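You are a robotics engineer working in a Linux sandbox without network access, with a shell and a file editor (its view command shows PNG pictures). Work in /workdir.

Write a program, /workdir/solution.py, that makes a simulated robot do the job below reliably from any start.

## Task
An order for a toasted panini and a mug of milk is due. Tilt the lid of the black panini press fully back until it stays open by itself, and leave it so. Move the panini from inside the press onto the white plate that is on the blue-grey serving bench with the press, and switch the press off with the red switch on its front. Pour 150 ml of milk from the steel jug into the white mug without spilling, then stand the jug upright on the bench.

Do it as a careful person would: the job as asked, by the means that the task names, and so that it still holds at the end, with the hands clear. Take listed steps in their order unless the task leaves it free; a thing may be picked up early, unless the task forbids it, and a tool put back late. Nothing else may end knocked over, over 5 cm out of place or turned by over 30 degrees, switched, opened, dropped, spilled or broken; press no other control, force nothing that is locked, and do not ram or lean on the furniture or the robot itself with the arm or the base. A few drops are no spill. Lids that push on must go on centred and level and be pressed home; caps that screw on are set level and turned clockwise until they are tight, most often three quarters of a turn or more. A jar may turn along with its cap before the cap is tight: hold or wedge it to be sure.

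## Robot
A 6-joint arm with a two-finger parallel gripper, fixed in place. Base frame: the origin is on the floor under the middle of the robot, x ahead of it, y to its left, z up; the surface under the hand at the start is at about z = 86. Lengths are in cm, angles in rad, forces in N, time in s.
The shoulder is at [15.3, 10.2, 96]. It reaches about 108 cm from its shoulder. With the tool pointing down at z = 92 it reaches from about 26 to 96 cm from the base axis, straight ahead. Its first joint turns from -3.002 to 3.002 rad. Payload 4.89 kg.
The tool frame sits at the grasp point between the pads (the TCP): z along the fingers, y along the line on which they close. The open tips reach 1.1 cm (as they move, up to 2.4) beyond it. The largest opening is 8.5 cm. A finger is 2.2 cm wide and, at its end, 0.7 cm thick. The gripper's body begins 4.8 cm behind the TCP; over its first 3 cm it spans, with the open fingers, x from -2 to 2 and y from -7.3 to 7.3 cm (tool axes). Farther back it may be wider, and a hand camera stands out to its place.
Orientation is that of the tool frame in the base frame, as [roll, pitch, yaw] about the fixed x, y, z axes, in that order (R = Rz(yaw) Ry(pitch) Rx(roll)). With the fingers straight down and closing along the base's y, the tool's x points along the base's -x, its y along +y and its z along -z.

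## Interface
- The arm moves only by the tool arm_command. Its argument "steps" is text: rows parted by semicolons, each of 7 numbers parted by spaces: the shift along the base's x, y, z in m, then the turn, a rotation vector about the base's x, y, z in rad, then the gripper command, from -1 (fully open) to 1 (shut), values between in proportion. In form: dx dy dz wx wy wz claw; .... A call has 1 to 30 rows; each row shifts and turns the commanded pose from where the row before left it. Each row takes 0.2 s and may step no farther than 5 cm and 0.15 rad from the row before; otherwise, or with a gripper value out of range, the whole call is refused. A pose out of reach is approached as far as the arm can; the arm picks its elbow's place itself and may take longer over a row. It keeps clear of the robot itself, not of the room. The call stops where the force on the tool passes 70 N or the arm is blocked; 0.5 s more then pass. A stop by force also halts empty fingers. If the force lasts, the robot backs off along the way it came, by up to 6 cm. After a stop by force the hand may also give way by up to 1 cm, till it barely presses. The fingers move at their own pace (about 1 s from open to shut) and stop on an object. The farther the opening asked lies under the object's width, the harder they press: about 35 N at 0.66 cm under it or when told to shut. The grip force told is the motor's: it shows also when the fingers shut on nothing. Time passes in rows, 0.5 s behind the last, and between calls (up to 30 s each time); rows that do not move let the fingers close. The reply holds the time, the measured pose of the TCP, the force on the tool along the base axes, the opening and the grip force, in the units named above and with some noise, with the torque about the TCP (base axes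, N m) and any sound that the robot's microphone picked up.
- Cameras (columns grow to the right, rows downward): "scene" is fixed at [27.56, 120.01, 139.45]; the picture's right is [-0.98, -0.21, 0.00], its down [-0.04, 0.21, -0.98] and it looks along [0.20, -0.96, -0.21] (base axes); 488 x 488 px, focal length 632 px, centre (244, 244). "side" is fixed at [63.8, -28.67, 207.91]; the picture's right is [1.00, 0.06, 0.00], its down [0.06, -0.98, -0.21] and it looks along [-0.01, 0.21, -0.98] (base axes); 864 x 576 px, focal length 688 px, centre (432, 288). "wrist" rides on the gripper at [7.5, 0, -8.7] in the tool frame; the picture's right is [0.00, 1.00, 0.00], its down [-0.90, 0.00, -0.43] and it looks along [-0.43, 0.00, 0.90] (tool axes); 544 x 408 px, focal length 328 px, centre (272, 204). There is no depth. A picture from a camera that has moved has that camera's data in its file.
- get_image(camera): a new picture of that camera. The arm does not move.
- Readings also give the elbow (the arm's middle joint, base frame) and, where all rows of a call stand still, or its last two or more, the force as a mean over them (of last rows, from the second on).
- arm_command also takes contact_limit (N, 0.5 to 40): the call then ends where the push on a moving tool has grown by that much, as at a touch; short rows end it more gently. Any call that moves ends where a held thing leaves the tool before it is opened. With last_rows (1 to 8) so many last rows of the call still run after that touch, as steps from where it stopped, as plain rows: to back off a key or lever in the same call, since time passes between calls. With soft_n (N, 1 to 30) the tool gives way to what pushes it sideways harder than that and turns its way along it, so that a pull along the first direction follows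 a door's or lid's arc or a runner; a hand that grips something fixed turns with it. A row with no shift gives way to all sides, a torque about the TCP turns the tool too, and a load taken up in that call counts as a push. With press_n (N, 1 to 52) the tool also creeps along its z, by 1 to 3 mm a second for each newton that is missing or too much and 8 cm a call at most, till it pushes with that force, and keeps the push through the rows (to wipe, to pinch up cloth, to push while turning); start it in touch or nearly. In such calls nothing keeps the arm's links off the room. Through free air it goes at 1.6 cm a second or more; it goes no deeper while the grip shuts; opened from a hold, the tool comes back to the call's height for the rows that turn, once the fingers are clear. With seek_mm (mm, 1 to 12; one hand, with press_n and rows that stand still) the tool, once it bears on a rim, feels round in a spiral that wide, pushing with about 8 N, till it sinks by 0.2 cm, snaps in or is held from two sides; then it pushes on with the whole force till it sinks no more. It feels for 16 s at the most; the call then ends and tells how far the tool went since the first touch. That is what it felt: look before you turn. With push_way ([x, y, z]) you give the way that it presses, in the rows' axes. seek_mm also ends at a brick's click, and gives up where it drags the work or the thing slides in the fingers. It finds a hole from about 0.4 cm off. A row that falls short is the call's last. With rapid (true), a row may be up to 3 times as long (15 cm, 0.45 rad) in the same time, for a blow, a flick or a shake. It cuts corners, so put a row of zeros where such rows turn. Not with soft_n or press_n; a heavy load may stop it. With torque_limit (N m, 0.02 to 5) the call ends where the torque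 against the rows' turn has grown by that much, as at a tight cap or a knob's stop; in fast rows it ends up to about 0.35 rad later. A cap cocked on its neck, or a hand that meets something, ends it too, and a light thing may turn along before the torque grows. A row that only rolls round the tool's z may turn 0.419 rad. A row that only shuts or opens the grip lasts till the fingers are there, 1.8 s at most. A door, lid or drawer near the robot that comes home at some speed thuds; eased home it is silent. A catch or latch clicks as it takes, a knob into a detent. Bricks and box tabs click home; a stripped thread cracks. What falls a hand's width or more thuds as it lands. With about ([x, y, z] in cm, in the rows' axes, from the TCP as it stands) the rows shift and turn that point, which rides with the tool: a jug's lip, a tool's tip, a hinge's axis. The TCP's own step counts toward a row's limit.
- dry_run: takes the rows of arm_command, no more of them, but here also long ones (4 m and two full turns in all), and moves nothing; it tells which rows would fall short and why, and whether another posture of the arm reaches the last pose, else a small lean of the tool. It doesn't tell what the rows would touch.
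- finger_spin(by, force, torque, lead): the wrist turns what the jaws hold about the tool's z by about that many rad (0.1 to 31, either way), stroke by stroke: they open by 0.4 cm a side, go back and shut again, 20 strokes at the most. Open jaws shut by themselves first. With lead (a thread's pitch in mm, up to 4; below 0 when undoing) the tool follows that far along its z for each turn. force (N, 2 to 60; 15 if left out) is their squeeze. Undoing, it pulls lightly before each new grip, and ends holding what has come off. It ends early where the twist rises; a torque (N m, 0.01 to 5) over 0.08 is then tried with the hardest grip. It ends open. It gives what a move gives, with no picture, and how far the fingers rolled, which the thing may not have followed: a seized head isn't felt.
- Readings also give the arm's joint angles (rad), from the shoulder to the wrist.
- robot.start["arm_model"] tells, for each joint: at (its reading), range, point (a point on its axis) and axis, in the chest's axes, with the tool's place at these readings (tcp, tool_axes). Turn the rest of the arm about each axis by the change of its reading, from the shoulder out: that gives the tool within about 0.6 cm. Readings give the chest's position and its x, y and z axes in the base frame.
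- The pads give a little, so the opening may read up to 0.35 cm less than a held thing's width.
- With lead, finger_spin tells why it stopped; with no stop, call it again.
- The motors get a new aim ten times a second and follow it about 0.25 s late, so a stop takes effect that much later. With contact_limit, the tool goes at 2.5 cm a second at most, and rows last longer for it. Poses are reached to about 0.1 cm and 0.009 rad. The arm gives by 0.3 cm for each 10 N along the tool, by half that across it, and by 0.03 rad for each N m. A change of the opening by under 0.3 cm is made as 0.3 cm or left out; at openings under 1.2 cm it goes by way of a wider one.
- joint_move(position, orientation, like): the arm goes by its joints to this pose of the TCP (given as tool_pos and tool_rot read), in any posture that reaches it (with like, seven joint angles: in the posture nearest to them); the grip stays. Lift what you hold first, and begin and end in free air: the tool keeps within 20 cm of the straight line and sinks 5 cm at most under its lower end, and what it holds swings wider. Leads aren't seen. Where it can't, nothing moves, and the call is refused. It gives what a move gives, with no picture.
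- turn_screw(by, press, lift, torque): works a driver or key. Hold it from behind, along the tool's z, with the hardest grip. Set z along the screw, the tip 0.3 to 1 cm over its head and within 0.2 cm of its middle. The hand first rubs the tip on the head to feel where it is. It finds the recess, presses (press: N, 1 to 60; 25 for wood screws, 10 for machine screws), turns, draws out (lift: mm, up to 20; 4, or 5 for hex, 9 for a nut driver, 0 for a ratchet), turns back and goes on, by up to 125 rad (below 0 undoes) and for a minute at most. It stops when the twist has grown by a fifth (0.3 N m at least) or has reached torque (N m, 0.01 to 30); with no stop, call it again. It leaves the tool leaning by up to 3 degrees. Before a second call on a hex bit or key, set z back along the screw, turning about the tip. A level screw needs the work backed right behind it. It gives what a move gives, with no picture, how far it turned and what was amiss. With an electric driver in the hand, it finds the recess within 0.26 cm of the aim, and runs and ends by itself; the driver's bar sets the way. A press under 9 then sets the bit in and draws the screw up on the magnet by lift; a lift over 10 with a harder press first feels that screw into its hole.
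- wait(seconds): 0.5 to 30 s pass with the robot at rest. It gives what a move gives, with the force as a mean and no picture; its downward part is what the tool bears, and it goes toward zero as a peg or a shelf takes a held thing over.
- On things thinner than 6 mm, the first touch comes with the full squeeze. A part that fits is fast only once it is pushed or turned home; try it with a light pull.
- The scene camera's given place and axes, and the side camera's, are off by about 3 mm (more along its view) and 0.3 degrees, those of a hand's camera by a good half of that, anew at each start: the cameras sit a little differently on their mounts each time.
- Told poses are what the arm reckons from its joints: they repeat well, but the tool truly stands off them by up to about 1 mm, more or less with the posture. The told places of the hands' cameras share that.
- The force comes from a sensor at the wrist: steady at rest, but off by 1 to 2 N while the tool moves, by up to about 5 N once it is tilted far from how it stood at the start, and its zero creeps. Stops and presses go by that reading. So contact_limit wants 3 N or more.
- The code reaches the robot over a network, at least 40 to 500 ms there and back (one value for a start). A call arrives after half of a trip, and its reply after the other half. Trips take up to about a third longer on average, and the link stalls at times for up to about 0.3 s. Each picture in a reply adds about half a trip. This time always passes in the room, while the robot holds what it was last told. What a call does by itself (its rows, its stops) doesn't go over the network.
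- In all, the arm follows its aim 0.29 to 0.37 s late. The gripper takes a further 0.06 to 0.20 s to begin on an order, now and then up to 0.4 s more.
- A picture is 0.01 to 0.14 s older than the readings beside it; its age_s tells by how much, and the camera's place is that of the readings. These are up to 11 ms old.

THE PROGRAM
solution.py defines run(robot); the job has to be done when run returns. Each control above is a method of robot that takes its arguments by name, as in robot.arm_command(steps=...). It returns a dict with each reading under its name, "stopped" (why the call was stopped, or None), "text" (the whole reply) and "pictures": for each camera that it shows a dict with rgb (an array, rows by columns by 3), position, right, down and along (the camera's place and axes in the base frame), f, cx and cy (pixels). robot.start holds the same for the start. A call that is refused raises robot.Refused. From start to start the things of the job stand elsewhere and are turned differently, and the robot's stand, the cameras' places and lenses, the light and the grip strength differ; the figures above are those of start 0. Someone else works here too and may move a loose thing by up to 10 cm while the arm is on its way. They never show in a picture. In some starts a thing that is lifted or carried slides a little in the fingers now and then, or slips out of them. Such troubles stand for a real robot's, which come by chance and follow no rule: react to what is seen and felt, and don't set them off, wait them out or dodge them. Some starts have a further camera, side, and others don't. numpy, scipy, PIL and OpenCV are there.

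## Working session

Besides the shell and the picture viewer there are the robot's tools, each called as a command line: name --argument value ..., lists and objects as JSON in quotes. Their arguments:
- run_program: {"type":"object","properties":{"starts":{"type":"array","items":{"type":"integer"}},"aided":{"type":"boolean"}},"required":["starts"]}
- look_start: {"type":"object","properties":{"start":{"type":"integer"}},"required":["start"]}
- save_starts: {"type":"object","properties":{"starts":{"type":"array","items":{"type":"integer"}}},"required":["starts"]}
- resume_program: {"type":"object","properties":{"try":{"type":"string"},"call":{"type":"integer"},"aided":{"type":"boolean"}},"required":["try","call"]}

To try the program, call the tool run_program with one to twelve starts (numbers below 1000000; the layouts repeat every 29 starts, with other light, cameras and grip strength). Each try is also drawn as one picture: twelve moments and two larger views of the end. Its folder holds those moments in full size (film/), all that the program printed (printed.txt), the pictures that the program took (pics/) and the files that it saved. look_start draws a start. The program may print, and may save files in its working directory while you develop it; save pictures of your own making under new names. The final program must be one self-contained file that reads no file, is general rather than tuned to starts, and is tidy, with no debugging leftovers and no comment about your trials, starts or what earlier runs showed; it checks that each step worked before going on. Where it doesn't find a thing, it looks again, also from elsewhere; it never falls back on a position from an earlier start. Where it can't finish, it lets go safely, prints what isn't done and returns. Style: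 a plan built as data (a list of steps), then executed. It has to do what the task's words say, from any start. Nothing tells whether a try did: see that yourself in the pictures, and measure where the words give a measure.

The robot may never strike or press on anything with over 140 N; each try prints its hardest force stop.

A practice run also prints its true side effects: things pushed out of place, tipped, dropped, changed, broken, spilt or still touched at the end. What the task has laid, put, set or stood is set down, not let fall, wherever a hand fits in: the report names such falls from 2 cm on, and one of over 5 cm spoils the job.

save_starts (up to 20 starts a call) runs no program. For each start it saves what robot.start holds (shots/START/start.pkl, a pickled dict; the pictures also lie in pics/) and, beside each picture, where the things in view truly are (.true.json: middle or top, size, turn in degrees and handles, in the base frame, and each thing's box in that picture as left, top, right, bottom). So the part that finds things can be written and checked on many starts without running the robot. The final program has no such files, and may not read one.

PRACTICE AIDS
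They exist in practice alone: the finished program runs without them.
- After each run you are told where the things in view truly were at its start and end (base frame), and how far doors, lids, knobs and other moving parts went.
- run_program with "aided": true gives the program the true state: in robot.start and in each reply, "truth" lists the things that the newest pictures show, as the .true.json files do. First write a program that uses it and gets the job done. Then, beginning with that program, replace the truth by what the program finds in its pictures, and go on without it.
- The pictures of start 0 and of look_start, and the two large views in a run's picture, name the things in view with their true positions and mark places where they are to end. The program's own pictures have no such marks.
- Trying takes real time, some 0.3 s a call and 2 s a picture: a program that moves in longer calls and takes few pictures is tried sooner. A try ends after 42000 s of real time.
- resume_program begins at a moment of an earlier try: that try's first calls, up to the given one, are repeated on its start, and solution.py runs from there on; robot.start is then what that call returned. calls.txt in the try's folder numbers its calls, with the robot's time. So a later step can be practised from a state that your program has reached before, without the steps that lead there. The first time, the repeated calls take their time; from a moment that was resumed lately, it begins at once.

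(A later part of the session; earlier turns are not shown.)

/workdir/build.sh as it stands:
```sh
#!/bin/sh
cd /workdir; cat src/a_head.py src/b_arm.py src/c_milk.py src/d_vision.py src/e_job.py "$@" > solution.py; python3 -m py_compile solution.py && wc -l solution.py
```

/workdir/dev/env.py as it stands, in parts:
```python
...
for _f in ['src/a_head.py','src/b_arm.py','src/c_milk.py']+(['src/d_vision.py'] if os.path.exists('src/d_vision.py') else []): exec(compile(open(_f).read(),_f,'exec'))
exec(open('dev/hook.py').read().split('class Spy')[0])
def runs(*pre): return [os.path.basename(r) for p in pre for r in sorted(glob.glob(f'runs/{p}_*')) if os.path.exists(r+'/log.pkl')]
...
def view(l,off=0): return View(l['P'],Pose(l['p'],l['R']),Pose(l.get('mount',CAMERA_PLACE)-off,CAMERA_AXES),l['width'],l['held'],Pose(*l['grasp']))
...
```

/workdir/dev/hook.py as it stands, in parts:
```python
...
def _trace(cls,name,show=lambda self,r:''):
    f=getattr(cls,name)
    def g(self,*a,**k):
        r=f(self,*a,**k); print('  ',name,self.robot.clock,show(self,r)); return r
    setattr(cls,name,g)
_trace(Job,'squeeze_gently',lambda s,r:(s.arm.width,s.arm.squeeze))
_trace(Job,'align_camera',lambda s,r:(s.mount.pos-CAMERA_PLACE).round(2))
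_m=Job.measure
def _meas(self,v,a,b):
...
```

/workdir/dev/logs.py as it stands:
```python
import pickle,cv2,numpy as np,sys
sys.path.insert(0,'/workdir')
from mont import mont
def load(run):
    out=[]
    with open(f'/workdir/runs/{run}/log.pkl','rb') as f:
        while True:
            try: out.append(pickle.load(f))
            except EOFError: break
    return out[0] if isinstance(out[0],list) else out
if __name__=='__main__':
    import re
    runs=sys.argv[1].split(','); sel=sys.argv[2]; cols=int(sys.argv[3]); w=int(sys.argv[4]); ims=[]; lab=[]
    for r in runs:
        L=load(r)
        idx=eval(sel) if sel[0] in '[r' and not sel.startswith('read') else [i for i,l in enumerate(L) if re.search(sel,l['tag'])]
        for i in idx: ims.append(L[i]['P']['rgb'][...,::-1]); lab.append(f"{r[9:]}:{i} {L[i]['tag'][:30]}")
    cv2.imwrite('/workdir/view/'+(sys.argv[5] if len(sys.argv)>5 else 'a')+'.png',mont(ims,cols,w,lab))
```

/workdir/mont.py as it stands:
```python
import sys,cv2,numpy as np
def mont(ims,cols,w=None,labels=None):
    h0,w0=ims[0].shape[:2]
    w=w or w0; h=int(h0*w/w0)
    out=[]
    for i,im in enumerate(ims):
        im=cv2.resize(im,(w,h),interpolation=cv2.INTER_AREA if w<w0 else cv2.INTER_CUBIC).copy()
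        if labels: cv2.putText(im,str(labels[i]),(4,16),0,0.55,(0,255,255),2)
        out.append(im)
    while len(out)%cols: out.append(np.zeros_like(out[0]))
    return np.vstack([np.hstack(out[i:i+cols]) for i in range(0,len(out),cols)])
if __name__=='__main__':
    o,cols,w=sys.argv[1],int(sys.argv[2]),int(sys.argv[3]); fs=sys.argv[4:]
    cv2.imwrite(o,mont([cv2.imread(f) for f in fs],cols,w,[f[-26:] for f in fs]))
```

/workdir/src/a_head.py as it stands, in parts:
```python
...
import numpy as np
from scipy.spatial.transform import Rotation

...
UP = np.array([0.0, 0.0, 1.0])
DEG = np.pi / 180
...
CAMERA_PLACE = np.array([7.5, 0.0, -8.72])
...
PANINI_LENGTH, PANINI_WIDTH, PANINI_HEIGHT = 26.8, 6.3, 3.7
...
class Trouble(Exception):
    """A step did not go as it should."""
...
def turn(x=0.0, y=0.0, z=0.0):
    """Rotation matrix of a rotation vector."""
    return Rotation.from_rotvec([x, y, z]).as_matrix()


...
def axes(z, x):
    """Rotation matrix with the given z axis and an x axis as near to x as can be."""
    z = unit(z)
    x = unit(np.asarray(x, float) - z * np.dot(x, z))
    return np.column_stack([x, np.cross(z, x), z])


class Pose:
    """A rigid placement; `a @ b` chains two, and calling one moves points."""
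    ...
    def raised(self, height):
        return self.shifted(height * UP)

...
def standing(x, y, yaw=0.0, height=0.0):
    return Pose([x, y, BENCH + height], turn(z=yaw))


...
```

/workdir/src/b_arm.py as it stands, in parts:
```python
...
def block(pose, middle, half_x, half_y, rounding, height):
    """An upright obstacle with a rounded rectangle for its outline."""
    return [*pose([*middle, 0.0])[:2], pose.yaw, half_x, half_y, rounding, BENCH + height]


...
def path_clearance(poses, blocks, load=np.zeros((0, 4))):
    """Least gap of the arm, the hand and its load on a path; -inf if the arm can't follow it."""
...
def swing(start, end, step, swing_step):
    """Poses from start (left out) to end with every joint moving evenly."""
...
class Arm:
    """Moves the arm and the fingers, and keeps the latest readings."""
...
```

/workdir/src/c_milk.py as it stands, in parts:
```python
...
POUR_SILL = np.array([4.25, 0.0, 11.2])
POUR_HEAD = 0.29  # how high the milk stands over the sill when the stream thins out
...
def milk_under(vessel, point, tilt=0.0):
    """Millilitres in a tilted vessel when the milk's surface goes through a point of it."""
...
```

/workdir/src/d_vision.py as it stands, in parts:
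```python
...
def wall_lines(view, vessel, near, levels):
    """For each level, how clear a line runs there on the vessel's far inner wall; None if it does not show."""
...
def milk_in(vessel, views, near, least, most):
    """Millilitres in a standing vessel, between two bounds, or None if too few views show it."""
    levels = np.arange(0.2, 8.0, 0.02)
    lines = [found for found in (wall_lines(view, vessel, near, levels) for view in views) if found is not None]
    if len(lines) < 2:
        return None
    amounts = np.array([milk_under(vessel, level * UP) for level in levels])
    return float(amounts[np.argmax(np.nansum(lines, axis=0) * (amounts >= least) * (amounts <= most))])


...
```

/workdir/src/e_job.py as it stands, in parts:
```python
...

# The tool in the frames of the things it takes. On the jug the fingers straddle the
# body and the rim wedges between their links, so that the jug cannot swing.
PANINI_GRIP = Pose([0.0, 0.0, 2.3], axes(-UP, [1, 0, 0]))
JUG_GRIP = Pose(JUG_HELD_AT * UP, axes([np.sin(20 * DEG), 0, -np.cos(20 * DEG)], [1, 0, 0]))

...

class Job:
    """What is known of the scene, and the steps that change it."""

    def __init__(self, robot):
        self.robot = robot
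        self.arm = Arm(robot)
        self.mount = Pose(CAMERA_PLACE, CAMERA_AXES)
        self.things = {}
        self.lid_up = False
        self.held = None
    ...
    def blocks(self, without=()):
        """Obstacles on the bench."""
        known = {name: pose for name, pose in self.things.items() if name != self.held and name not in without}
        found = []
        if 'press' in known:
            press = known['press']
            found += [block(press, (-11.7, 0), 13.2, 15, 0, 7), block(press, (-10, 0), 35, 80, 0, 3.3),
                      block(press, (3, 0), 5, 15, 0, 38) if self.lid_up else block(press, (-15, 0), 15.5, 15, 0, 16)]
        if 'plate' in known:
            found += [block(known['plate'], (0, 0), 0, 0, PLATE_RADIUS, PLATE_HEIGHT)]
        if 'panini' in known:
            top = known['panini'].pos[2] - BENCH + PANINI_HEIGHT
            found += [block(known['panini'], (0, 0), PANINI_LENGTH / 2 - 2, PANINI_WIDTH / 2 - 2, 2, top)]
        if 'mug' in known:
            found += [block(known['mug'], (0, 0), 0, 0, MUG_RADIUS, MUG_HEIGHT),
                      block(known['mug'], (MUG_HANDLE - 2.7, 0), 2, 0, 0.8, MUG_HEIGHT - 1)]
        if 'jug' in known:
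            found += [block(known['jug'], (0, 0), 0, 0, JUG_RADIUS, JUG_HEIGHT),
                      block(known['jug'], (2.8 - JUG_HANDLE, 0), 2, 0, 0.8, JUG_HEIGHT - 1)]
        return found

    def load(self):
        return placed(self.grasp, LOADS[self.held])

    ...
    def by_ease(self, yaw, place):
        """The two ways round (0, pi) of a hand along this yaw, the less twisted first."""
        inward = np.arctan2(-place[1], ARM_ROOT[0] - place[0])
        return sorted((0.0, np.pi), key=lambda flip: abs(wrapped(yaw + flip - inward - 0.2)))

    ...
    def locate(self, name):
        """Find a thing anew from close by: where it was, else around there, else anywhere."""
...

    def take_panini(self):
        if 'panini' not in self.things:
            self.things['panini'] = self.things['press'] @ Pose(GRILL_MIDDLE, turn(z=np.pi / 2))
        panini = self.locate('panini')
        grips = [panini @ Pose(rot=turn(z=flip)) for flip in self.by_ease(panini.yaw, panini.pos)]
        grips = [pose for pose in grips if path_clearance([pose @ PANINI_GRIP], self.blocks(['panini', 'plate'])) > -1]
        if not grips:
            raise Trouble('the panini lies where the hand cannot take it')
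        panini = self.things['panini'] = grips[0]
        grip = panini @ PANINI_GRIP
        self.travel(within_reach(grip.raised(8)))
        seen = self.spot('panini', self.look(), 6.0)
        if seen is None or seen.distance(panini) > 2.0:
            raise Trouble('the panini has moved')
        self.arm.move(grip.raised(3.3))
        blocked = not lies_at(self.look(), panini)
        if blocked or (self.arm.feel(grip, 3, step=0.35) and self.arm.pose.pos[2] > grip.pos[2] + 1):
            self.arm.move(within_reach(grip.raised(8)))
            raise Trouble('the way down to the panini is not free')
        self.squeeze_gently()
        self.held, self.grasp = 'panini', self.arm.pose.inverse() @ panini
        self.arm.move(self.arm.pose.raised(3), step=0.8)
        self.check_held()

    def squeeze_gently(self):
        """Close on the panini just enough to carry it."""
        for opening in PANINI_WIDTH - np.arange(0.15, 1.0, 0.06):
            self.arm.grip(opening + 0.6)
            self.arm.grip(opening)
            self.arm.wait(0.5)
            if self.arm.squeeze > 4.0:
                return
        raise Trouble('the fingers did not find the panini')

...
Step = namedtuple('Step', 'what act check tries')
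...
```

View /workdir/view/a.png

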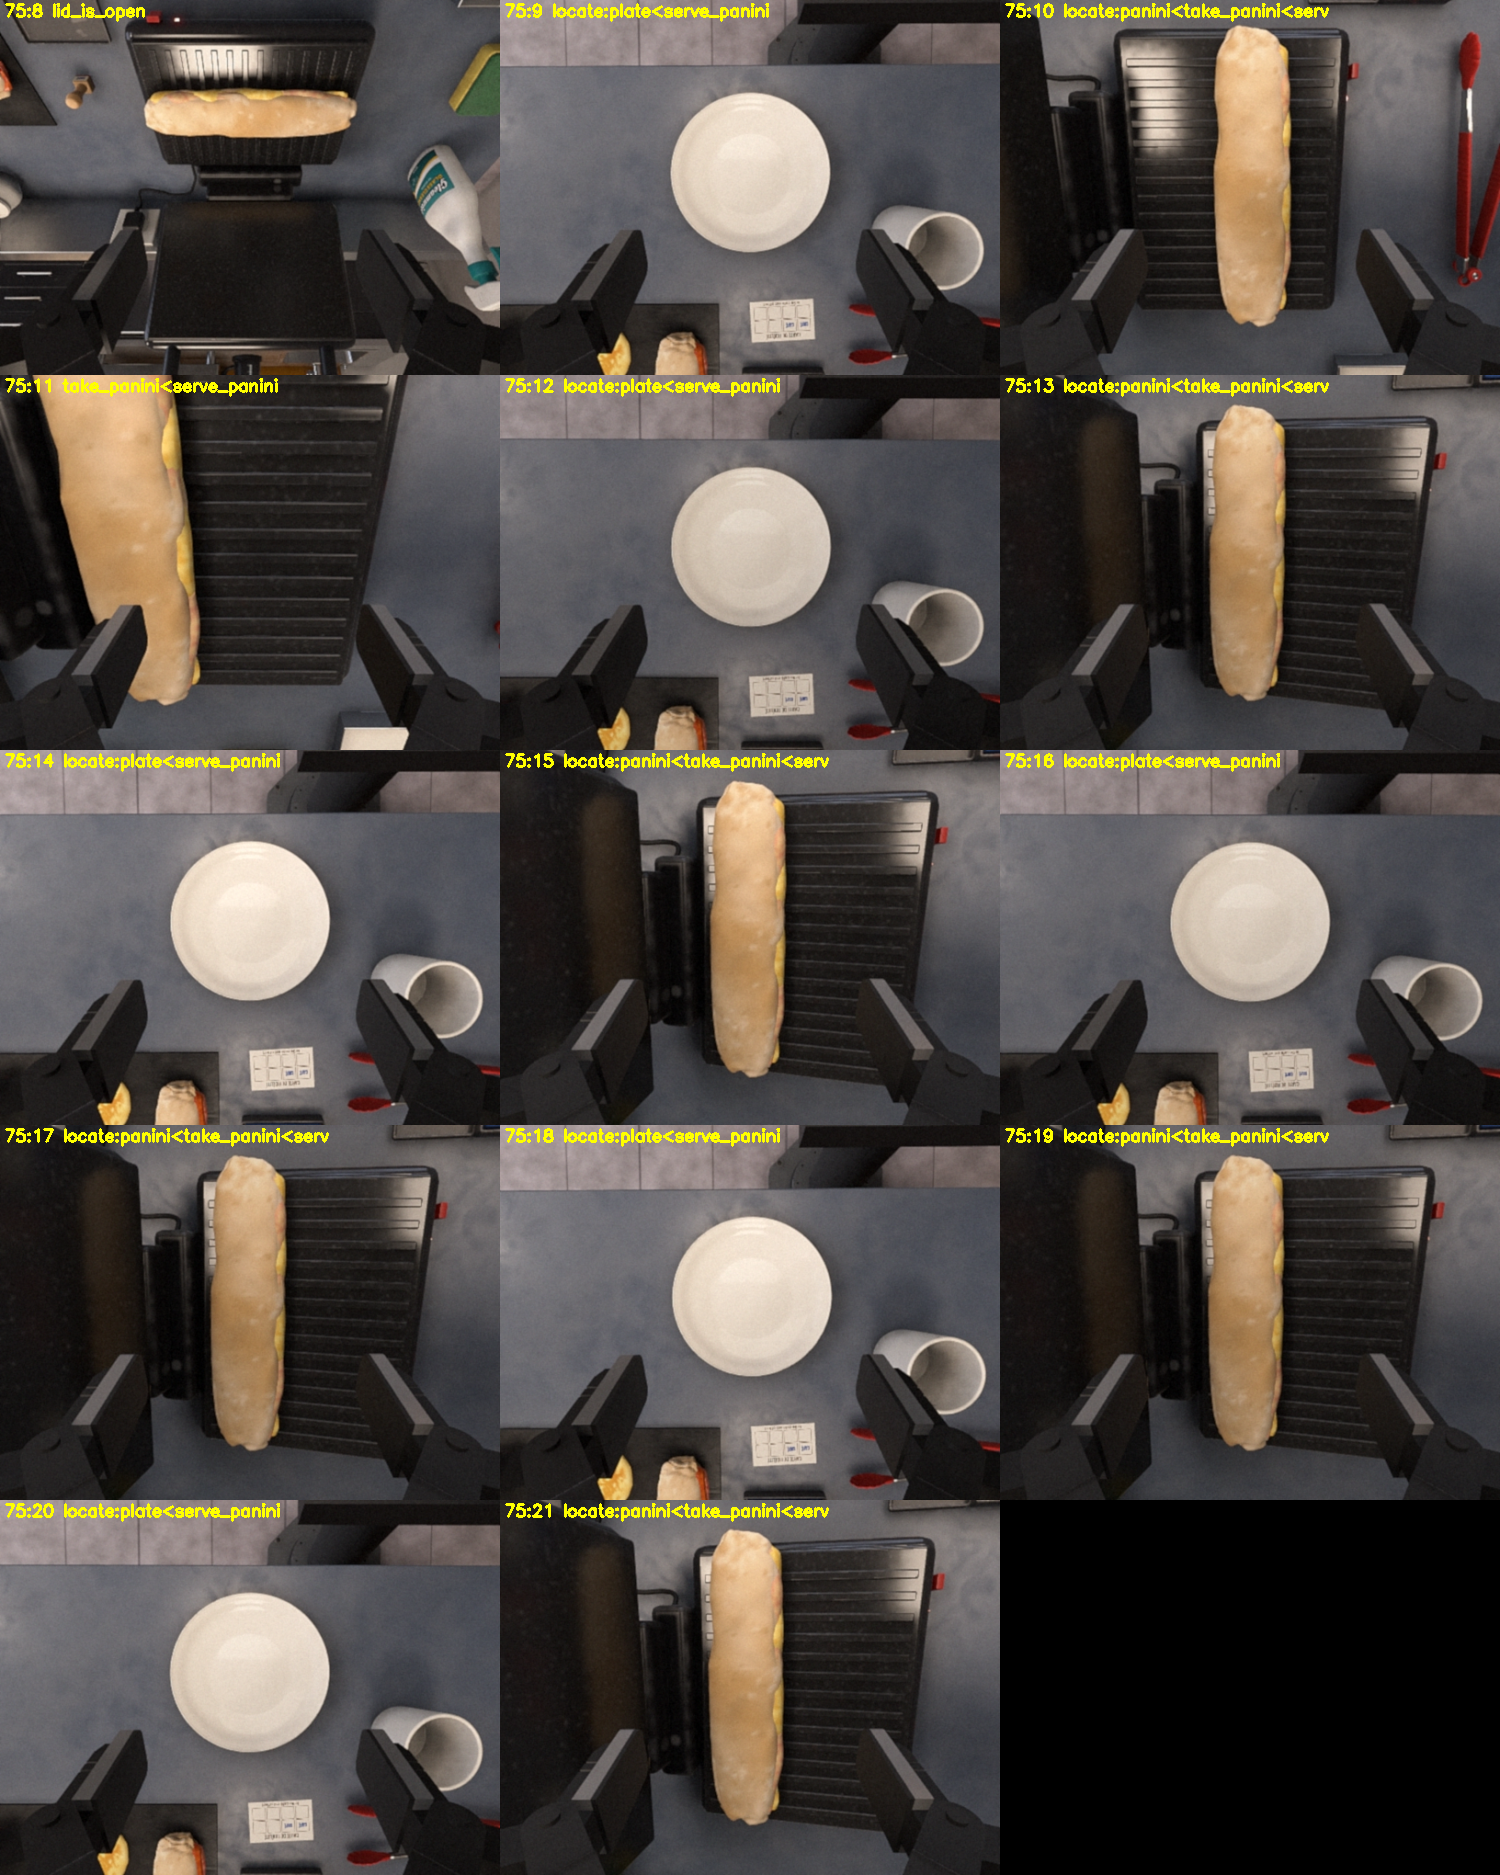

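```bash
cd /workdir && cat dev/t_prof.py; cat dev/dump.py; cat dev/t_cal.py | head -40
```

```text
exec(open('dev/env.py').read())
vessel=sys.argv[1]; nth=int(sys.argv[2]); R=runs(*sys.argv[3:])
_fit=fit; P=[]; ims=[]; lab=[]
def fit(*a,**k): r=_fit(*a,**k); P.append(r); return r
for r in R:
    L=[l for l in load(r) if l['tag'].startswith('measure:'+vessel)][4*nth:4*nth+4]
    if not L: continue
    levels=np.arange(2.5,5.5,0.02); P.clear(); im=np.full((260,450,3),255,np.uint8)
    for z in (3,4,5): cv2.line(im,(int((z-2.5)*150),0),(int((z-2.5)*150),260),(200,200,200))
    near=Pose(*L[0]['things'][vessel]); out=[]
    for l,c in zip(L,((255,0,0),(0,160,0),(0,0,255),(0,0,0))):
        v=view(l); w=wall_lines(v,vessel,near,levels); pose=P[-1][0]
        cv2.polylines(im,[np.column_stack([(levels-2.5)*150,255-250*w]).astype(np.int32)],False,c)
        d=pose.pos-near.pos; u=unit((near.pos-v.camera.pos)*[1,1,0])
        out.append(f"r{d@u:+.2f} z{d[2]:+.2f} L{levels[w.argmax()]:.2f}")
    ims.append(im); lab.append(r); print(r,round(L[0]['P']['f']),' | '.join(out))
save(ims,4,400,lab)

# ======== calibration: empty the jug on the bench
def run(robot):
    job=Job(Spy(robot)); job.lid_up=True
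    job.arm.opening=FULL_OPENING
    if job.arm.pose.pos[2]<BENCH+30: job.arm.move(job.arm.pose.raised(BENCH+30-job.arm.pose.pos[2]))
    job.things['press']=standing(103,-5)
    job.survey()
    print('jug',job.measure('jug',0,330))
    job.locate('jug'); job.take_jug()
    jug=job.things['jug']; mug=job.things['mug']
    job.things['panini']=Pose(mug.pos+6*UP,mug.rot)
    job.arm.move(job.arm.pose.raised(3))
    for x,y in ((50,30),(55,20),(45,20),(58,35),(45,40),(40,30),(55,10)):
        job.things['mug']=standing(x,y,0,4)
        try: pour,way=job.plan_pour(45*DEG,104*DEG); break
        except Trouble: pass
    job.arm.follow(way); job.pour=pour
    job.tilt_jug(104*DEG,1.5*DEG); job.arm.wait(8); job.look()
    job.tilt_jug(0,3*DEG); job.pour=None; job.look()
    job.stand_jug()
exec(open('dev/env.py').read())
OFF={}
for r in runs('014','015','016','019','024'):
    E=[finger_offset(view(l)) for l in [l for l in load(r) if l['width']>8.4 and not l['held'] and re.match('locate:(plate|mug|jug)',l['tag'])][:5]]
    OFF[r]=np.median([e for e in E if e is not None],0)
pickle.dump(OFF,open('dev/off.pkl','wb'))
for name,pat in (('jug','^locate:jug|^take_jug'),('mug','^locate:mug'),('plate','^locate:plate')):
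    E=[[],[]]
    for r in runs('014','015'):
        for l in load(r):
            if re.search(pat,l['tag']) and not l['held']:
                t=true_pose(name,l['truth']); th={k:Pose(*x) for k,x in l['things'].items()}
                for k,off in enumerate((0,OFF[r])):
                    p=FINDERS[name]([view(l,off)],t,3.,th)
                    E[k].append([*(p.pos-t.pos)[:2],wrapped(p.yaw-t.yaw)/DEG if name=='jug' else 0])
    for k in (0,1): e=np.array(E[k]); print(name,k,len(e),'mean',e.mean(0).round(2),'sd',e.std(0).round(2),'max',np.abs(e).max(0).round(2))
_fit=fit; S=[]
def fit(*a,**k): r=_fit(*a,**k); S.append(r); return r
L=load('024_start11')
for i in (22,23,25,26,28,29):
    l=L[i]; th={k:Pose(*x) for k,x in l['things'].items()}
    for off in (0,OFF['024_start11']):
        S.clear(); p=find_jug([view(l,off)],th['jug'],3.,th); print(i,p.pos.round(2),round(p.yaw/DEG),[round(s[1],2) for s in S],end='  ')
    print()
```

```bash
cd /workdir && python3 dev/logs.py 025_start76,025_start77,025_start74 '^measure:jug' 4 400
```

```text
(no output)
```

View /workdir/view/a.png

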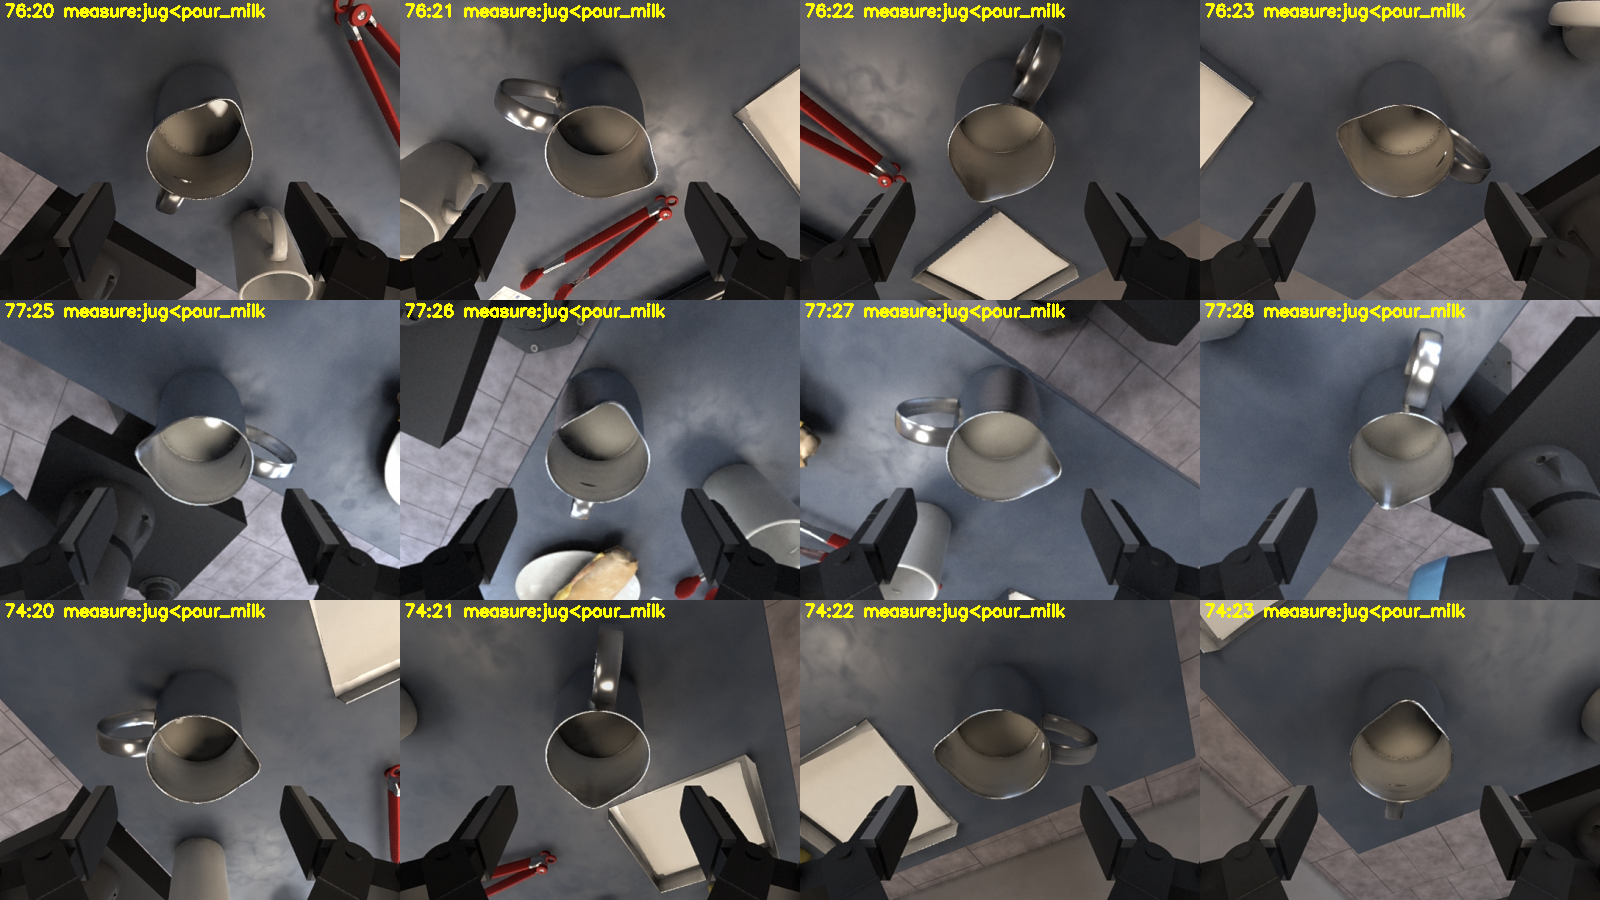

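```bash
cd /workdir && python3 dev/t_prof.py mug 0 025; cp view/a.png view/b.png; python3 dev/t_prof.py jug 0 025; python3 -c "
import cv2,numpy as np
cv2.imwrite('view/a.png',np.vstack([cv2.imread('view/a.png'),cv2.imread('view/b.png')]))"
```

```text
025_start72 328 r-0.12 z+0.41 L4.50 | r-0.12 z+0.35 L4.72 | r-0.14 z+0.41 L4.80 | r-0.10 z+0.36 L4.90
025_start73 328 r-0.02 z+0.44 L4.36 | r-0.06 z+0.36 L4.62 | r-0.19 z+0.51 L4.84 | r-0.07 z+0.46 L4.92
025_start74 328 r-0.07 z+0.45 L4.76 | r-0.18 z+0.36 L4.68 | r-0.19 z+0.51 L4.92 | r-0.03 z+0.36 L5.00
025_start76 328 r-0.14 z+0.40 L4.46 | r-0.16 z+0.36 L4.30 | r-0.09 z+0.44 L4.56 | r-0.05 z+0.40 L4.68
025_start77 328 r-0.08 z+0.40 L4.68 | r-0.17 z+0.42 L4.90 | r-0.20 z+0.45 L5.04 | r-0.10 z+0.46 L5.14
025_start78 328 r-0.07 z+0.40 L4.56 | r-0.11 z+0.39 L4.62 | r-0.16 z+0.41 L4.70 | r-0.07 z+0.44 L4.82
025_start79 328 r-0.06 z+0.40 L4.38 | r-0.17 z+0.35 L4.60 | r-0.14 z+0.41 L4.82 | r+0.01 z+0.38 L4.88
025_start72 328 r+0.07 z-0.06 L4.40 | r+0.28 z-0.17 L4.32 | r-0.04 z-0.04 L4.32 | r-0.13 z+0.06 L4.40
025_start73 328 r+0.14 z+0.00 L4.36 | r-0.04 z-0.06 L4.44 | r-0.01 z-0.06 L4.28 | r+0.01 z+0.19 L4.34
025_start74 328 r+0.24 z-0.10 L4.30 | r-0.01 z-0.11 L4.46 | r-0.11 z-0.06 L4.26 | r+0.14 z-0.03 L4.26
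025_start76 328 r+0.17 z-0.04 L3.98 | r+0.01 z-0.08 L3.86 | r-0.14 z-0.01 L3.96 | r-0.02 z+0.03 L3.94
025_start77 328 r+0.08 z+0.24 L4.02 | r+0.09 z-0.05 L4.28 | r-0.17 z+0.06 L5.12 | r-0.15 z+0.05 L4.20
025_start78 328 r+0.07 z-0.10 L4.02 | r+0.03 z-0.12 L4.10 | r-0.06 z+0.10 L3.94 | r+0.04 z+0.14 L4.02
025_start79 328 r-0.01 z-0.06 L4.22 | r+0.09 z-0.20 L4.10 | r+0.04 z+0.10 L4.02 | r+0.00 z+0.05 L4.08
```

View /workdir/view/a.png

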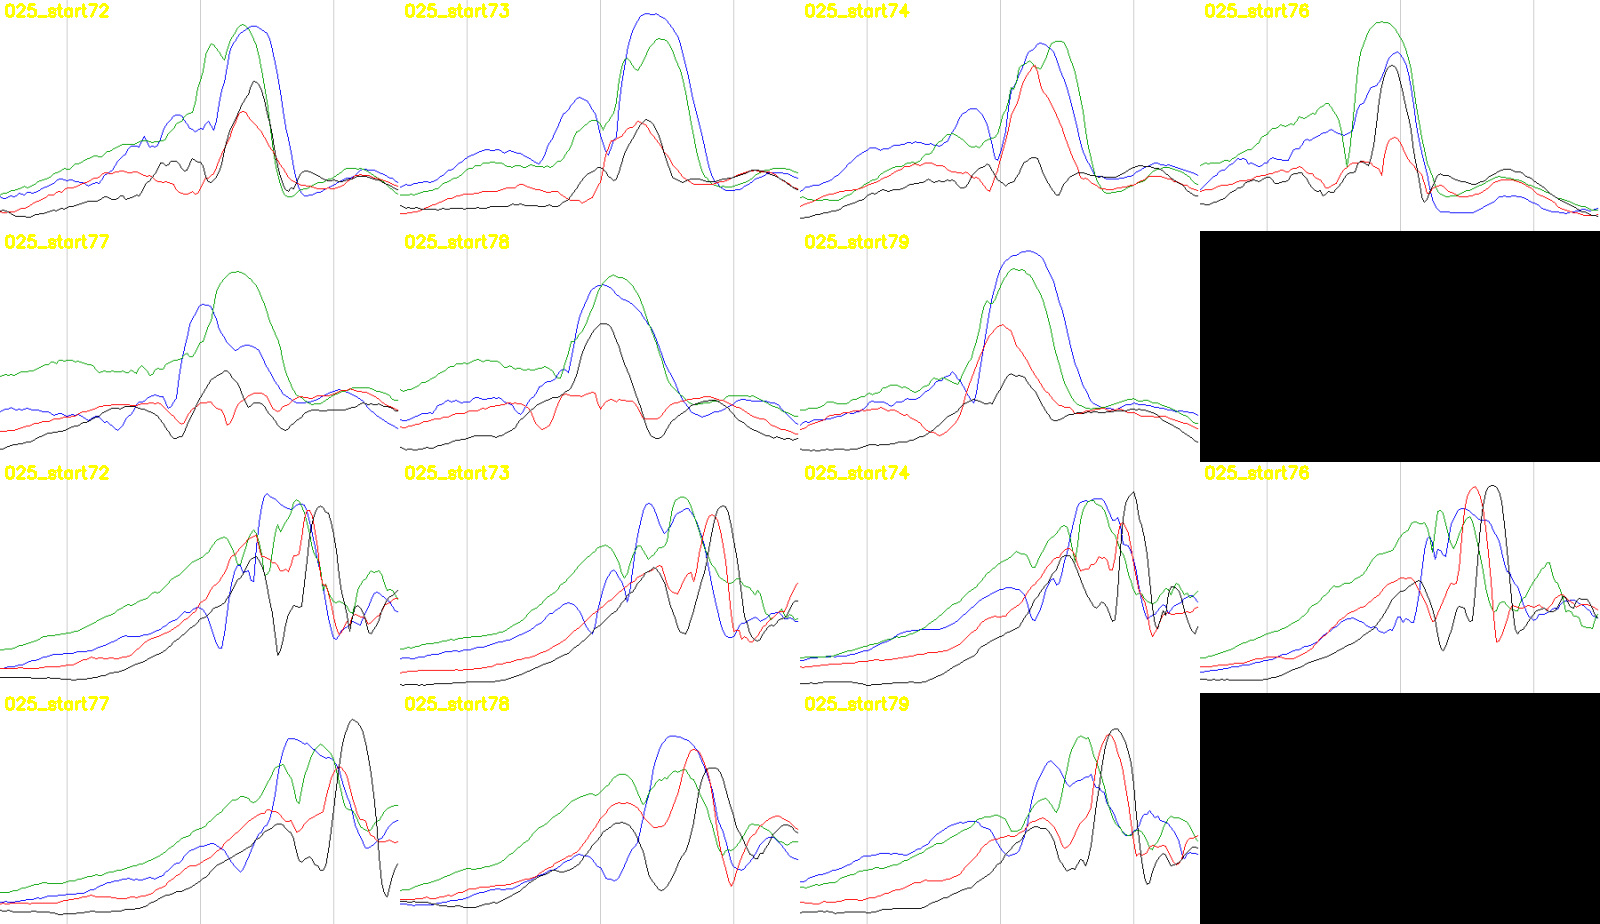

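```bash
cd /workdir && cat > dev/t_reg.py <<'EOF'
exec(open('dev/env.py').read())
OFF=pickle.load(open('dev/off.pkl','rb')); D={}
levels=np.arange(2.5,6.0,0.02)
for r in runs(*sys.argv[1:]):
    L=load(r); off=OFF.get(r,0)
    J=[l for l in L if l['tag'].startswith('measure:jug')][:4]
    idx=[i for i,l in enumerate(L) if l['tag'].startswith('measure:mug')]
    if not J or not idx: continue
    last=idx[-1]; M=[L[i] for i in idx if i>last-4]
    H=[(np.degrees(np.arccos((l['R']@l['grasp'][1])[2,2])),l['width'],i) for i,l in enumerate(L[:last]) if l['held']=='jug']
    t,w,i=max(H)
    prof={v:[wall_lines(view(l,off),v,Pose(*l['things'][v]),levels) for l in S] for v,S in (('jug',J),('mug',M))}
    D[r]=dict(t=t,w=w,prof=prof,n=len(idx)//4); print(r,round(t,1),w,len(idx)//4,[round(h[0]) for h in H if h[0]>60])
pickle.dump(D,open('dev/reg.pkl','wb'))
EOF
python3 dev/t_reg.py 016 019 024 025
```

```text
016_start0 48.4 7.75 3 []
016_start1 nan 7.76 5 []
019_start2 78.8 7.75 3 [78, 78, 79]
019_start3 nan 7.75 1 [77]
019_start5 78.7 7.72 3 [78, 79, 79]
019_start7 76.4 7.75 2 [76, 76]
019_start8 77.0 7.75 2 [77, 77]
024_start10 76.4 7.77 1 [76]
024_start11 nan 7.75 1 [78]
024_start12 79.6 7.75 2 [79, 80]
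024_start13 nan 7.77 1 [77]
024_start6 nan 7.75 1 [78]
024_start9 78.8 7.77 2 [78, 79]
025_start72 76.8 7.74 1 [77]
025_start73 77.3 7.77 1 [77]
025_start74 77.9 7.77 1 [78]
025_start76 80.3 7.75 1 [80]
025_start77 78.8 7.77 1 [79]
025_start78 79.5 7.77 1 [79]
025_start79 79.0 7.75 1 [79]/workdir/dev/t_reg.py:10: RuntimeWarning: invalid value encountered in arccos
  H=[(np.degrees(np.arccos((l['R']@l['grasp'][1])[2,2])),l['width'],i) for i,l in enumerate(L[:last]) if l['held']=='jug']
```

```bash
cd /workdir && sed -i "s/np.arccos((l\['R'\]@l\['grasp'\]\[1\])\[2,2\])/np.arccos(min(1,(l['R']@l['grasp'][1])[2,2]))/" dev/t_reg.py && python3 dev/t_reg.py 019 024 025 >/dev/null; cat > dev/t_reg2.py <<'EOF'
exec(open('dev/env.py').read())
D=pickle.load(open('dev/reg.pkl','rb')); levels=np.arange(2.5,6.0,0.02)
def peak(P): return levels[np.nansum(P,0).argmax()]
def flank1(s,frac=.5):
    i=np.nanargmax(s); seg=s[i:i+35]; lo=np.nanmin(seg); th=lo+frac*(s[i]-lo); k=np.argmax(seg<th)
    return levels[i+k-1]+0.02*(seg[k-1]-th)/(seg[k-1]-seg[k])
def flank(P): return flank1(np.nansum(P,0))
def steep(P,n=10):
    s=np.nansum(P,0); s=np.convolve(s,np.ones(n)/n,'same'); d=s[:-n]-s[n:]; return levels[d[:-20].argmax()]+n*.01
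def cent(P):
    s=np.nansum(P,0); i=s.argmax(); w=np.clip(s-(s[i]+np.median(s))/2,0,None)*(np.abs(levels-levels[i])<.5); return (w*levels).sum()/w.sum()
left=lambda t: milk_under('jug',POUR_SILL+turn(y=-t*DEG)@(POUR_HEAD*UP),t*DEG)
names=list(D); T=np.array([D[r]['t'] for r in names]); Lf=np.array([left(t) for t in T])
E={f.__name__:{v:np.array([f([p for p in D[r]['prof'][v] if p is not None]) for r in names]) for v in ('jug','mug')} for f in (peak,flank,steep,cent)}
vol=lambda v,a: np.array([milk_under(v,x*UP) for x in a])
for a in E:
  for b in E:
    J,M=vol('jug',E[a]['jug']),vol('mug',E[b]['mug']); res=M-(J-Lf)
    A=np.column_stack([np.ones(len(J)),J-J.mean(),Lf-Lf.mean()]); c=np.linalg.lstsq(A,M,rcond=None)[0]
    print(a,b,'res mean %.1f sd %.1f'%(res.mean(),res.std()),'free fit',c.round(2),(M-A@c).std().round(1))
for i,r in enumerate(names): print(r,D[r]['n'],T[i].round(1),Lf[i].round(),[vol('jug',E[a]['jug'])[i].round() for a in E],[vol('mug',E[a]['mug'])[i].round() for a in E])
EOF
python3 dev/t_reg2.py | sed 's/np.float64//g'
```

```text
peak peak res mean 0.0 sd 3.8 free fit [147.87   1.01  -0.97] 3.8
peak flank res mean 6.5 sd 4.0 free fit [154.37   0.97  -0.83] 3.9
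peak steep res mean 7.1 sd 3.9 free fit [154.95   0.96  -0.84] 3.8
peak cent res mean -3.0 sd 3.7 free fit [144.87   0.78  -0.81] 3.6
flank peak res mean -11.1 sd 3.0 free fit [147.87   0.77  -0.73] 2.7
flank flank res mean -4.6 sd 3.2 free fit [154.37   0.78  -0.64] 2.7
flank steep res mean -4.0 sd 3.0 free fit [154.95   0.77  -0.65] 2.5
flank cent res mean -14.1 sd 3.2 free fit [144.87   0.66  -0.68] 2.6
steep peak res mean -11.7 sd 3.1 free fit [147.87   0.74  -0.7 ] 2.7
steep flank res mean -5.2 sd 3.3 free fit [154.37   0.74  -0.61] 2.6
steep steep res mean -4.6 sd 3.1 free fit [154.95   0.74  -0.61] 2.5
steep cent res mean -14.7 sd 3.4 free fit [144.87   0.63  -0.65] 2.6
cent peak res mean 0.5 sd 3.0 free fit [147.87   0.93  -0.84] 2.9
cent flank res mean 7.0 sd 3.5 free fit [154.37   0.89  -0.71] 3.1
cent steep res mean 7.5 sd 3.3 free fit [154.95   0.9   -0.73] 2.9
cent cent res mean -2.5 sd 3.3 free fit [144.87   0.73  -0.72] 3.1
019_start2 3 78.8 47.0 [(190.0), (198.0), (199.0), (188.0)] [(143.0), (149.0), (149.0), (143.0)]
019_start3 1 76.8 60.0 [(201.0), (211.0), (211.0), (200.0)] [(141.0), (148.0), (149.0), (137.0)]
019_start5 3 78.7 47.0 [(191.0), (199.0), (200.0), (188.0)] [(143.0), (149.0), (149.0), (141.0)]
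019_start7 2 76.4 62.0 [(207.0), (215.0), (216.0), (205.0)] [(143.0), (148.0), (149.0), (138.0)]
019_start8 2 77.0 58.0 [(200.0), (210.0), (209.0), (199.0)] [(142.0), (153.0), (153.0), (142.0)]
024_start10 1 76.4 62.0 [(214.0), (227.0), (228.0), (213.0)] [(149.0), (158.0), (159.0), (148.0)]
024_start11 1 78.1 51.0 [(198.0), (207.0), (208.0), (197.0)] [(151.0), (155.0), (156.0), (143.0)]
024_start12 2 79.6 42.0 [(193.0), (201.0), (201.0), (191.0)] [(149.0), (155.0), (154.0), (143.0)]
024_start13 1 77.0 58.0 [(208.0), (218.0), (218.0), (204.0)] [(147.0), (158.0), (159.0), (148.0)]
024_start6 1 77.6 54.0 [(203.0), (213.0), (213.0), (203.0)] [(146.0), (152.0), (152.0), (145.0)]
024_start9 2 78.8 47.0 [(196.0), (206.0), (207.0), (197.0)] [(143.0), (152.0), (154.0), (141.0)]
025_start72 1 76.8 60.0 [(209.0), (218.0), (218.0), (208.0)] [(152.0), (157.0), (157.0), (147.0)]
025_start73 1 77.3 56.0 [(209.0), (222.0), (223.0), (209.0)] [(152.0), (158.0), (158.0), (145.0)]
025_start74 1 77.9 53.0 [(204.0), (219.0), (220.0), (205.0)] [(156.0), (161.0), (162.0), (149.0)]
025_start76 1 80.3 38.0 [(188.0), (196.0), (197.0), (187.0)] [(144.0), (149.0), (150.0), (143.0)]
025_start77 1 78.8 47.0 [(197.0), (216.0), (218.0), (202.0)] [(160.0), (167.0), (168.0), (156.0)]
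025_start78 1 79.5 43.0 [(193.0), (207.0), (207.0), (193.0)] [(149.0), (154.0), (154.0), (148.0)]
025_start79 1 79.0 46.0 [(195.0), (210.0), (210.0), (197.0)] [(151.0), (157.0), (158.0), (150.0)]
```

```bash
cd /workdir && cat >> dev/t_reg2.py <<'EOF'
print('----')
def sm(P,s): return levels[cv2.GaussianBlur(np.nansum(P,0)[None].astype(float),(0,0),s/0.02)[0].argmax()]
for s in (0.04,.08,.12,.16,.2):
  for s2 in (0.01,0.04,s):
    J=vol('jug',[sm([p for p in D[r]['prof']['jug'] if p is not None],s) for r in names]); M=vol('mug',[sm([p for p in D[r]['prof']['mug'] if p is not None],s2) for r in names])
    res=M-(J-Lf); print(s,s2,res.mean().round(1),res.std().round(1),np.abs(res-res.mean()).max().round(1),'J',J.mean().round(1),'M',M.mean().round(1))
EOF
python3 dev/t_reg2.py | sed -n '/----/,$p'
```

```text
----
0.04 0.01 0.2 3.8 9.1 J 199.5 M 147.9
0.04 0.04 -0.7 4.3 10.0 J 199.5 M 147.1
0.04 0.04 -0.7 4.3 10.0 J 199.5 M 147.1
0.08 0.01 0.3 3.3 6.9 J 199.4 M 147.9
0.08 0.04 -0.6 3.8 7.8 J 199.4 M 147.1
0.08 0.08 -1.4 3.8 8.6 J 199.4 M 146.2
0.12 0.01 0.7 3.1 6.2 J 199.0 M 147.9
0.12 0.04 -0.2 3.5 6.7 J 199.0 M 147.1
0.12 0.12 -1.7 3.4 6.6 J 199.0 M 145.6
0.16 0.01 1.1 2.9 5.6 J 198.6 M 147.9
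0.16 0.04 0.2 3.5 7.1 J 198.6 M 147.1
0.16 0.16 -2.2 3.4 5.8 J 198.6 M 144.7
0.2 0.01 1.6 2.9 6.1 J 198.1 M 147.9
0.2 0.04 0.7 3.4 6.6 J 198.1 M 147.1
0.2 0.2 -2.7 3.4 6.7 J 198.1 M 143.7
```

```bash
cd /workdir && python3 - <<'EOF'
def sub(f,a,b):
    s=open(f).read(); assert s.count(a)==1,(f,a,s.count(a)); open(f,'w').write(s.replace(a,b))
e='src/e_job.py'
sub(e,'''# The tool in the frames of the things it takes. On the jug the fingers straddle the
# body and the rim wedges between their links, so that the jug cannot swing.
PANINI_GRIP = Pose([0.0, 0.0, 2.3], axes(-UP, [1, 0, 0]))
JUG_GRIP''','''# The tool in the jug's frame: the fingers straddle the body and the rim wedges
# between their links, so that the jug cannot swing.
JUG_GRIP''')
sub(e,'''class Job:
''','''def panini_grip(lean):
    """The tool in the panini's frame, leaned about its length; the lower finger stays just off the ground."""
    middle = Pose(PANINI_HEIGHT / 2 * UP, turn(x=lean))
    return middle @ Pose((0.45 + 3.4 * abs(np.sin(lean))) * UP, axes(-UP, [1, 0, 0]))


class Job:
''')
sub(e,'''            found += [block(press, (-11.7, 0), 13.2, 15, 0, 7), block(press, (-10, 0), 35, 80, 0, 3.3),
                      block(press, (3, 0), 5, 15, 0, 38) if self.lid_up else block(press, (-15, 0), 15.5, 15, 0, 16)]
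''','''            lid = block(press, (3.5, 0), 5, 15, 0, 38) if self.lid_up else block(press, (-15, 0), 15.5, 15, 0, 16)
            found += [block(press, (-11.7, 0), 13.2, 15, 0, 7), lid]
            if 'utensils' not in without:
                found += [block(press, (-10, 0), 35, 80, 0, 3.3)]
''')
sub(e,'''    def take_panini(self):
''','''    def way_to_panini(self):
        """The panini's pose, turned to suit the wrist, and the least lean of the hand that gets at it."""
        seen, blocks = self.things['panini'], self.blocks(['panini', 'plate', 'utensils'])
        for lean in np.array([0, 6, -6, 11, -11, 16, -16]) * DEG:
            for flip in self.by_ease(seen.yaw, seen.pos):
                panini = seen @ Pose(rot=turn(z=flip))
                if path_clearance([(panini @ panini_grip(lean)).raised(h) for h in (3.3, 0)], blocks) > -1:
                    return panini, lean
        raise Trouble('the panini lies where the hand cannot take it')

    def take_panini(self):
''')
sub(e,'''        panini = self.locate('panini')
        grips = [panini @ Pose(rot=turn(z=flip)) for flip in self.by_ease(panini.yaw, panini.pos)]
        grips = [pose for pose in grips if path_clearance([pose @ PANINI_GRIP], self.blocks(['panini', 'plate'])) > -1]
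        if not grips:
            raise Trouble('the panini lies where the hand cannot take it')
        panini = self.things['panini'] = grips[0]
        grip = panini @ PANINI_GRIP
''','''        self.locate('panini')
        panini, lean = self.way_to_panini()
        self.things['panini'], grip = panini, panini @ panini_grip(lean)
''')
sub(e,'''        self.squeeze_gently()
''','''        self.squeeze_gently(PANINI_WIDTH * np.cos(lean) + PANINI_HEIGHT * abs(np.sin(lean)))
''')
sub(e,'''    def squeeze_gently(self):
        """Close on the panini just enough to carry it."""
        for opening in PANINI_WIDTH - np.arange(0.15, 1.0, 0.06):
''','''    def squeeze_gently(self, width):
        """Close on the panini just enough to carry it."""
        for opening in np.arange(width - 0.15, PANINI_WIDTH - 1, -0.06):
''')
v='src/d_vision.py'
sub(v,'''    amounts = np.array([milk_under(vessel, level * UP) for level in levels])
    return float(amounts[np.argmax(np.nansum(lines, axis=0) * (amounts >= least) * (amounts <= most))])
''','''    # Bare steel mirrors the milk's edge and broadens it, so there the middle of the band is taken.
    clarity = gaussian_filter1d(np.nansum(lines, axis=0), 7 if vessel == 'jug' else 0.5)
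    amounts = np.array([milk_under(vessel, level * UP) for level in levels])
    return float(amounts[np.argmax(clarity * (amounts >= least) * (amounts <= most))])
''')
sub(v,"Bare steel mirrors the milk's edge and broadens it, so there the middle of the band is taken.","In the jug the line shows as a broad band, whose middle is taken.")
sub('src/a_head.py','from scipy.spatial','from scipy.ndimage import gaussian_filter1d\nfrom scipy.spatial')
sub('dev/hook.py',"_trace(Job,'align_camera',lambda s,r:(s.mount.pos-CAMERA_PLACE).round(2))\n","_trace(Job,'way_to_panini',lambda s,r:(r[0].pos.round(1),round(r[1]/DEG)))\n")
EOF
cat > dev/lean.py <<'EOF'

# ======== test: leaned grip
def _way(self):
    seen=self.things['panini']; panini=seen@Pose(rot=turn(z=self.by_ease(seen.yaw,seen.pos)[0]))
    lean=max((16*DEG,-16*DEG),key=lambda a:(panini@panini_grip(a)).rot[0,2])
    return panini,lean
Job.way_to_panini=_way
_g=Arm.wait
def _w(self,s):
    _g(self,s); print('w',self.width,self.squeeze,np.round(self.reading['force'],1).tolist())
Arm.wait=_w
_run2=run
def run(robot):
    global PLAN
    def setup(job):
        job.lid_up=True; job.things.update(press=standing(103.3,-2),plate=standing(41.6,-29.7),mug=standing(49.6,-10),jug=standing(34.5,12.4,95*DEG),panini=standing(95,-3,np.pi/2,5.8))
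    PLAN=[Step('setup',setup,None,1),PLAN[3]]
    _run2(robot)
EOF
./build.sh dev/hook.py dev/lean.py
```

```text
1473 solution.py
```

resume_program --try "025_start75" --call 35

```text
start 75: the program ran to its end; ended at 145 s after 65 calls; force stops 0; side effects: none; picture: runs/026_start75/film.png
truly, at the start (base frame, cm): panini press lid middle [90.4, -2.0, 97.9], turned to 11.5 degrees (shut 0.0, open 100.0); cheese panini middle [88.0, -2.0, 93.6], turned 0.0 degrees; side plate middle [41.6, -29.7, 87.0], turned 6.0 degrees; panini press switch middle [77.9, -13.0, 88.7], turned to 7.0 degrees (shut -7.0, open 7.0); steel milk jug middle [34.7, 10.5, 91.5], turned -85.0 degrees; mug middle [51.5, -10.3, 90.7], turned -10.0 degrees; serving bench top [70.0, -53.3, 86.0], turned -90.0 degrees
truly, at the end (base frame, cm): panini press lid middle [107.8, -2.0, 106.1], turned to 100.0 degrees (shut 0.0, open 100.0); cheese panini middle [41.7, -29.8, 89.7], turned 1.0 degrees; side plate middle [41.6, -29.7, 87.0], turned 6.0 degrees; panini press switch middle [77.9, -13.0, 88.7], turned to 7.0 degrees (shut -7.0, open 7.0); steel milk jug middle [34.7, 10.5, 91.5], turned -85.0 degrees; mug middle [51.5, -10.3, 90.7], turned -10.0 degrees; serving bench top [70.0, -53.3, 86.0], turned -90.0 degrees; loyalty card middle [61.5, -25.5, 86.0], turned -87.0 degrees; ink pad middle [75.0, -25.5, 86.8], turned -90.0 degrees; pancake middle [65.5, -50.5, 87.0]; tongs middle [64.0, -3.6, 87.5], turned -90.0 degrees; ham panini middle [76.5, -39.3, 88.1]; raspberry doughnut middle [76.5, -48.9, 87.9]
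truly, parts that move: panini press lid turns from 0 (shut) to 100 (open) degrees: 11.5 at the start, 11.5 to 100 on the way, 100 at the end; panini press switch turns from -7 (shut) to 7 (open) degrees: 7 at the start, 7 to 7 on the way, 7 at the end; spray bottle trigger turns from 0 (shut) to 20 (open) degrees: -0 at the start, -0 to -0 on the way, -0 at the end
lies 0.93 | w 6.95 0.1 [0.5, 1.3, 0.7] | w 6.89 0.0 [0.5, 1.2, 0.8] | w 6.89 0.0 [0.5, 1.1, 0.5] | w 6.76 0.1 [0.2, 1.1, 0.7] | w 6.68 0.1 [0.5, 1.2, 0.8] | w 6.68 0.1 [0.6, 1.0, 0.3] | w 6.59 0.4 [1.5, 1.2, 1.5] | w 6.51 1.2 [1.6, 0.5, 1.8] | w 6.49 1.1 [1.7, 1.4, 3.3] | w 6.4 1.0 [1.5, 1.8, 2.8] | w 6.36 1.3 [1.5, 1.1, 3.5] | w 6.36 3.8 [1.6, 0.3, 1.2] | w 6.36 3.2 [0.9, 1.1, 0.3] | w 6.36 5.6 [0.3, 1.1, 0.2] |  squeeze_gently 118.8 (6.36, 5.6) | The mug holds about 0 ml. | DONE 2
```

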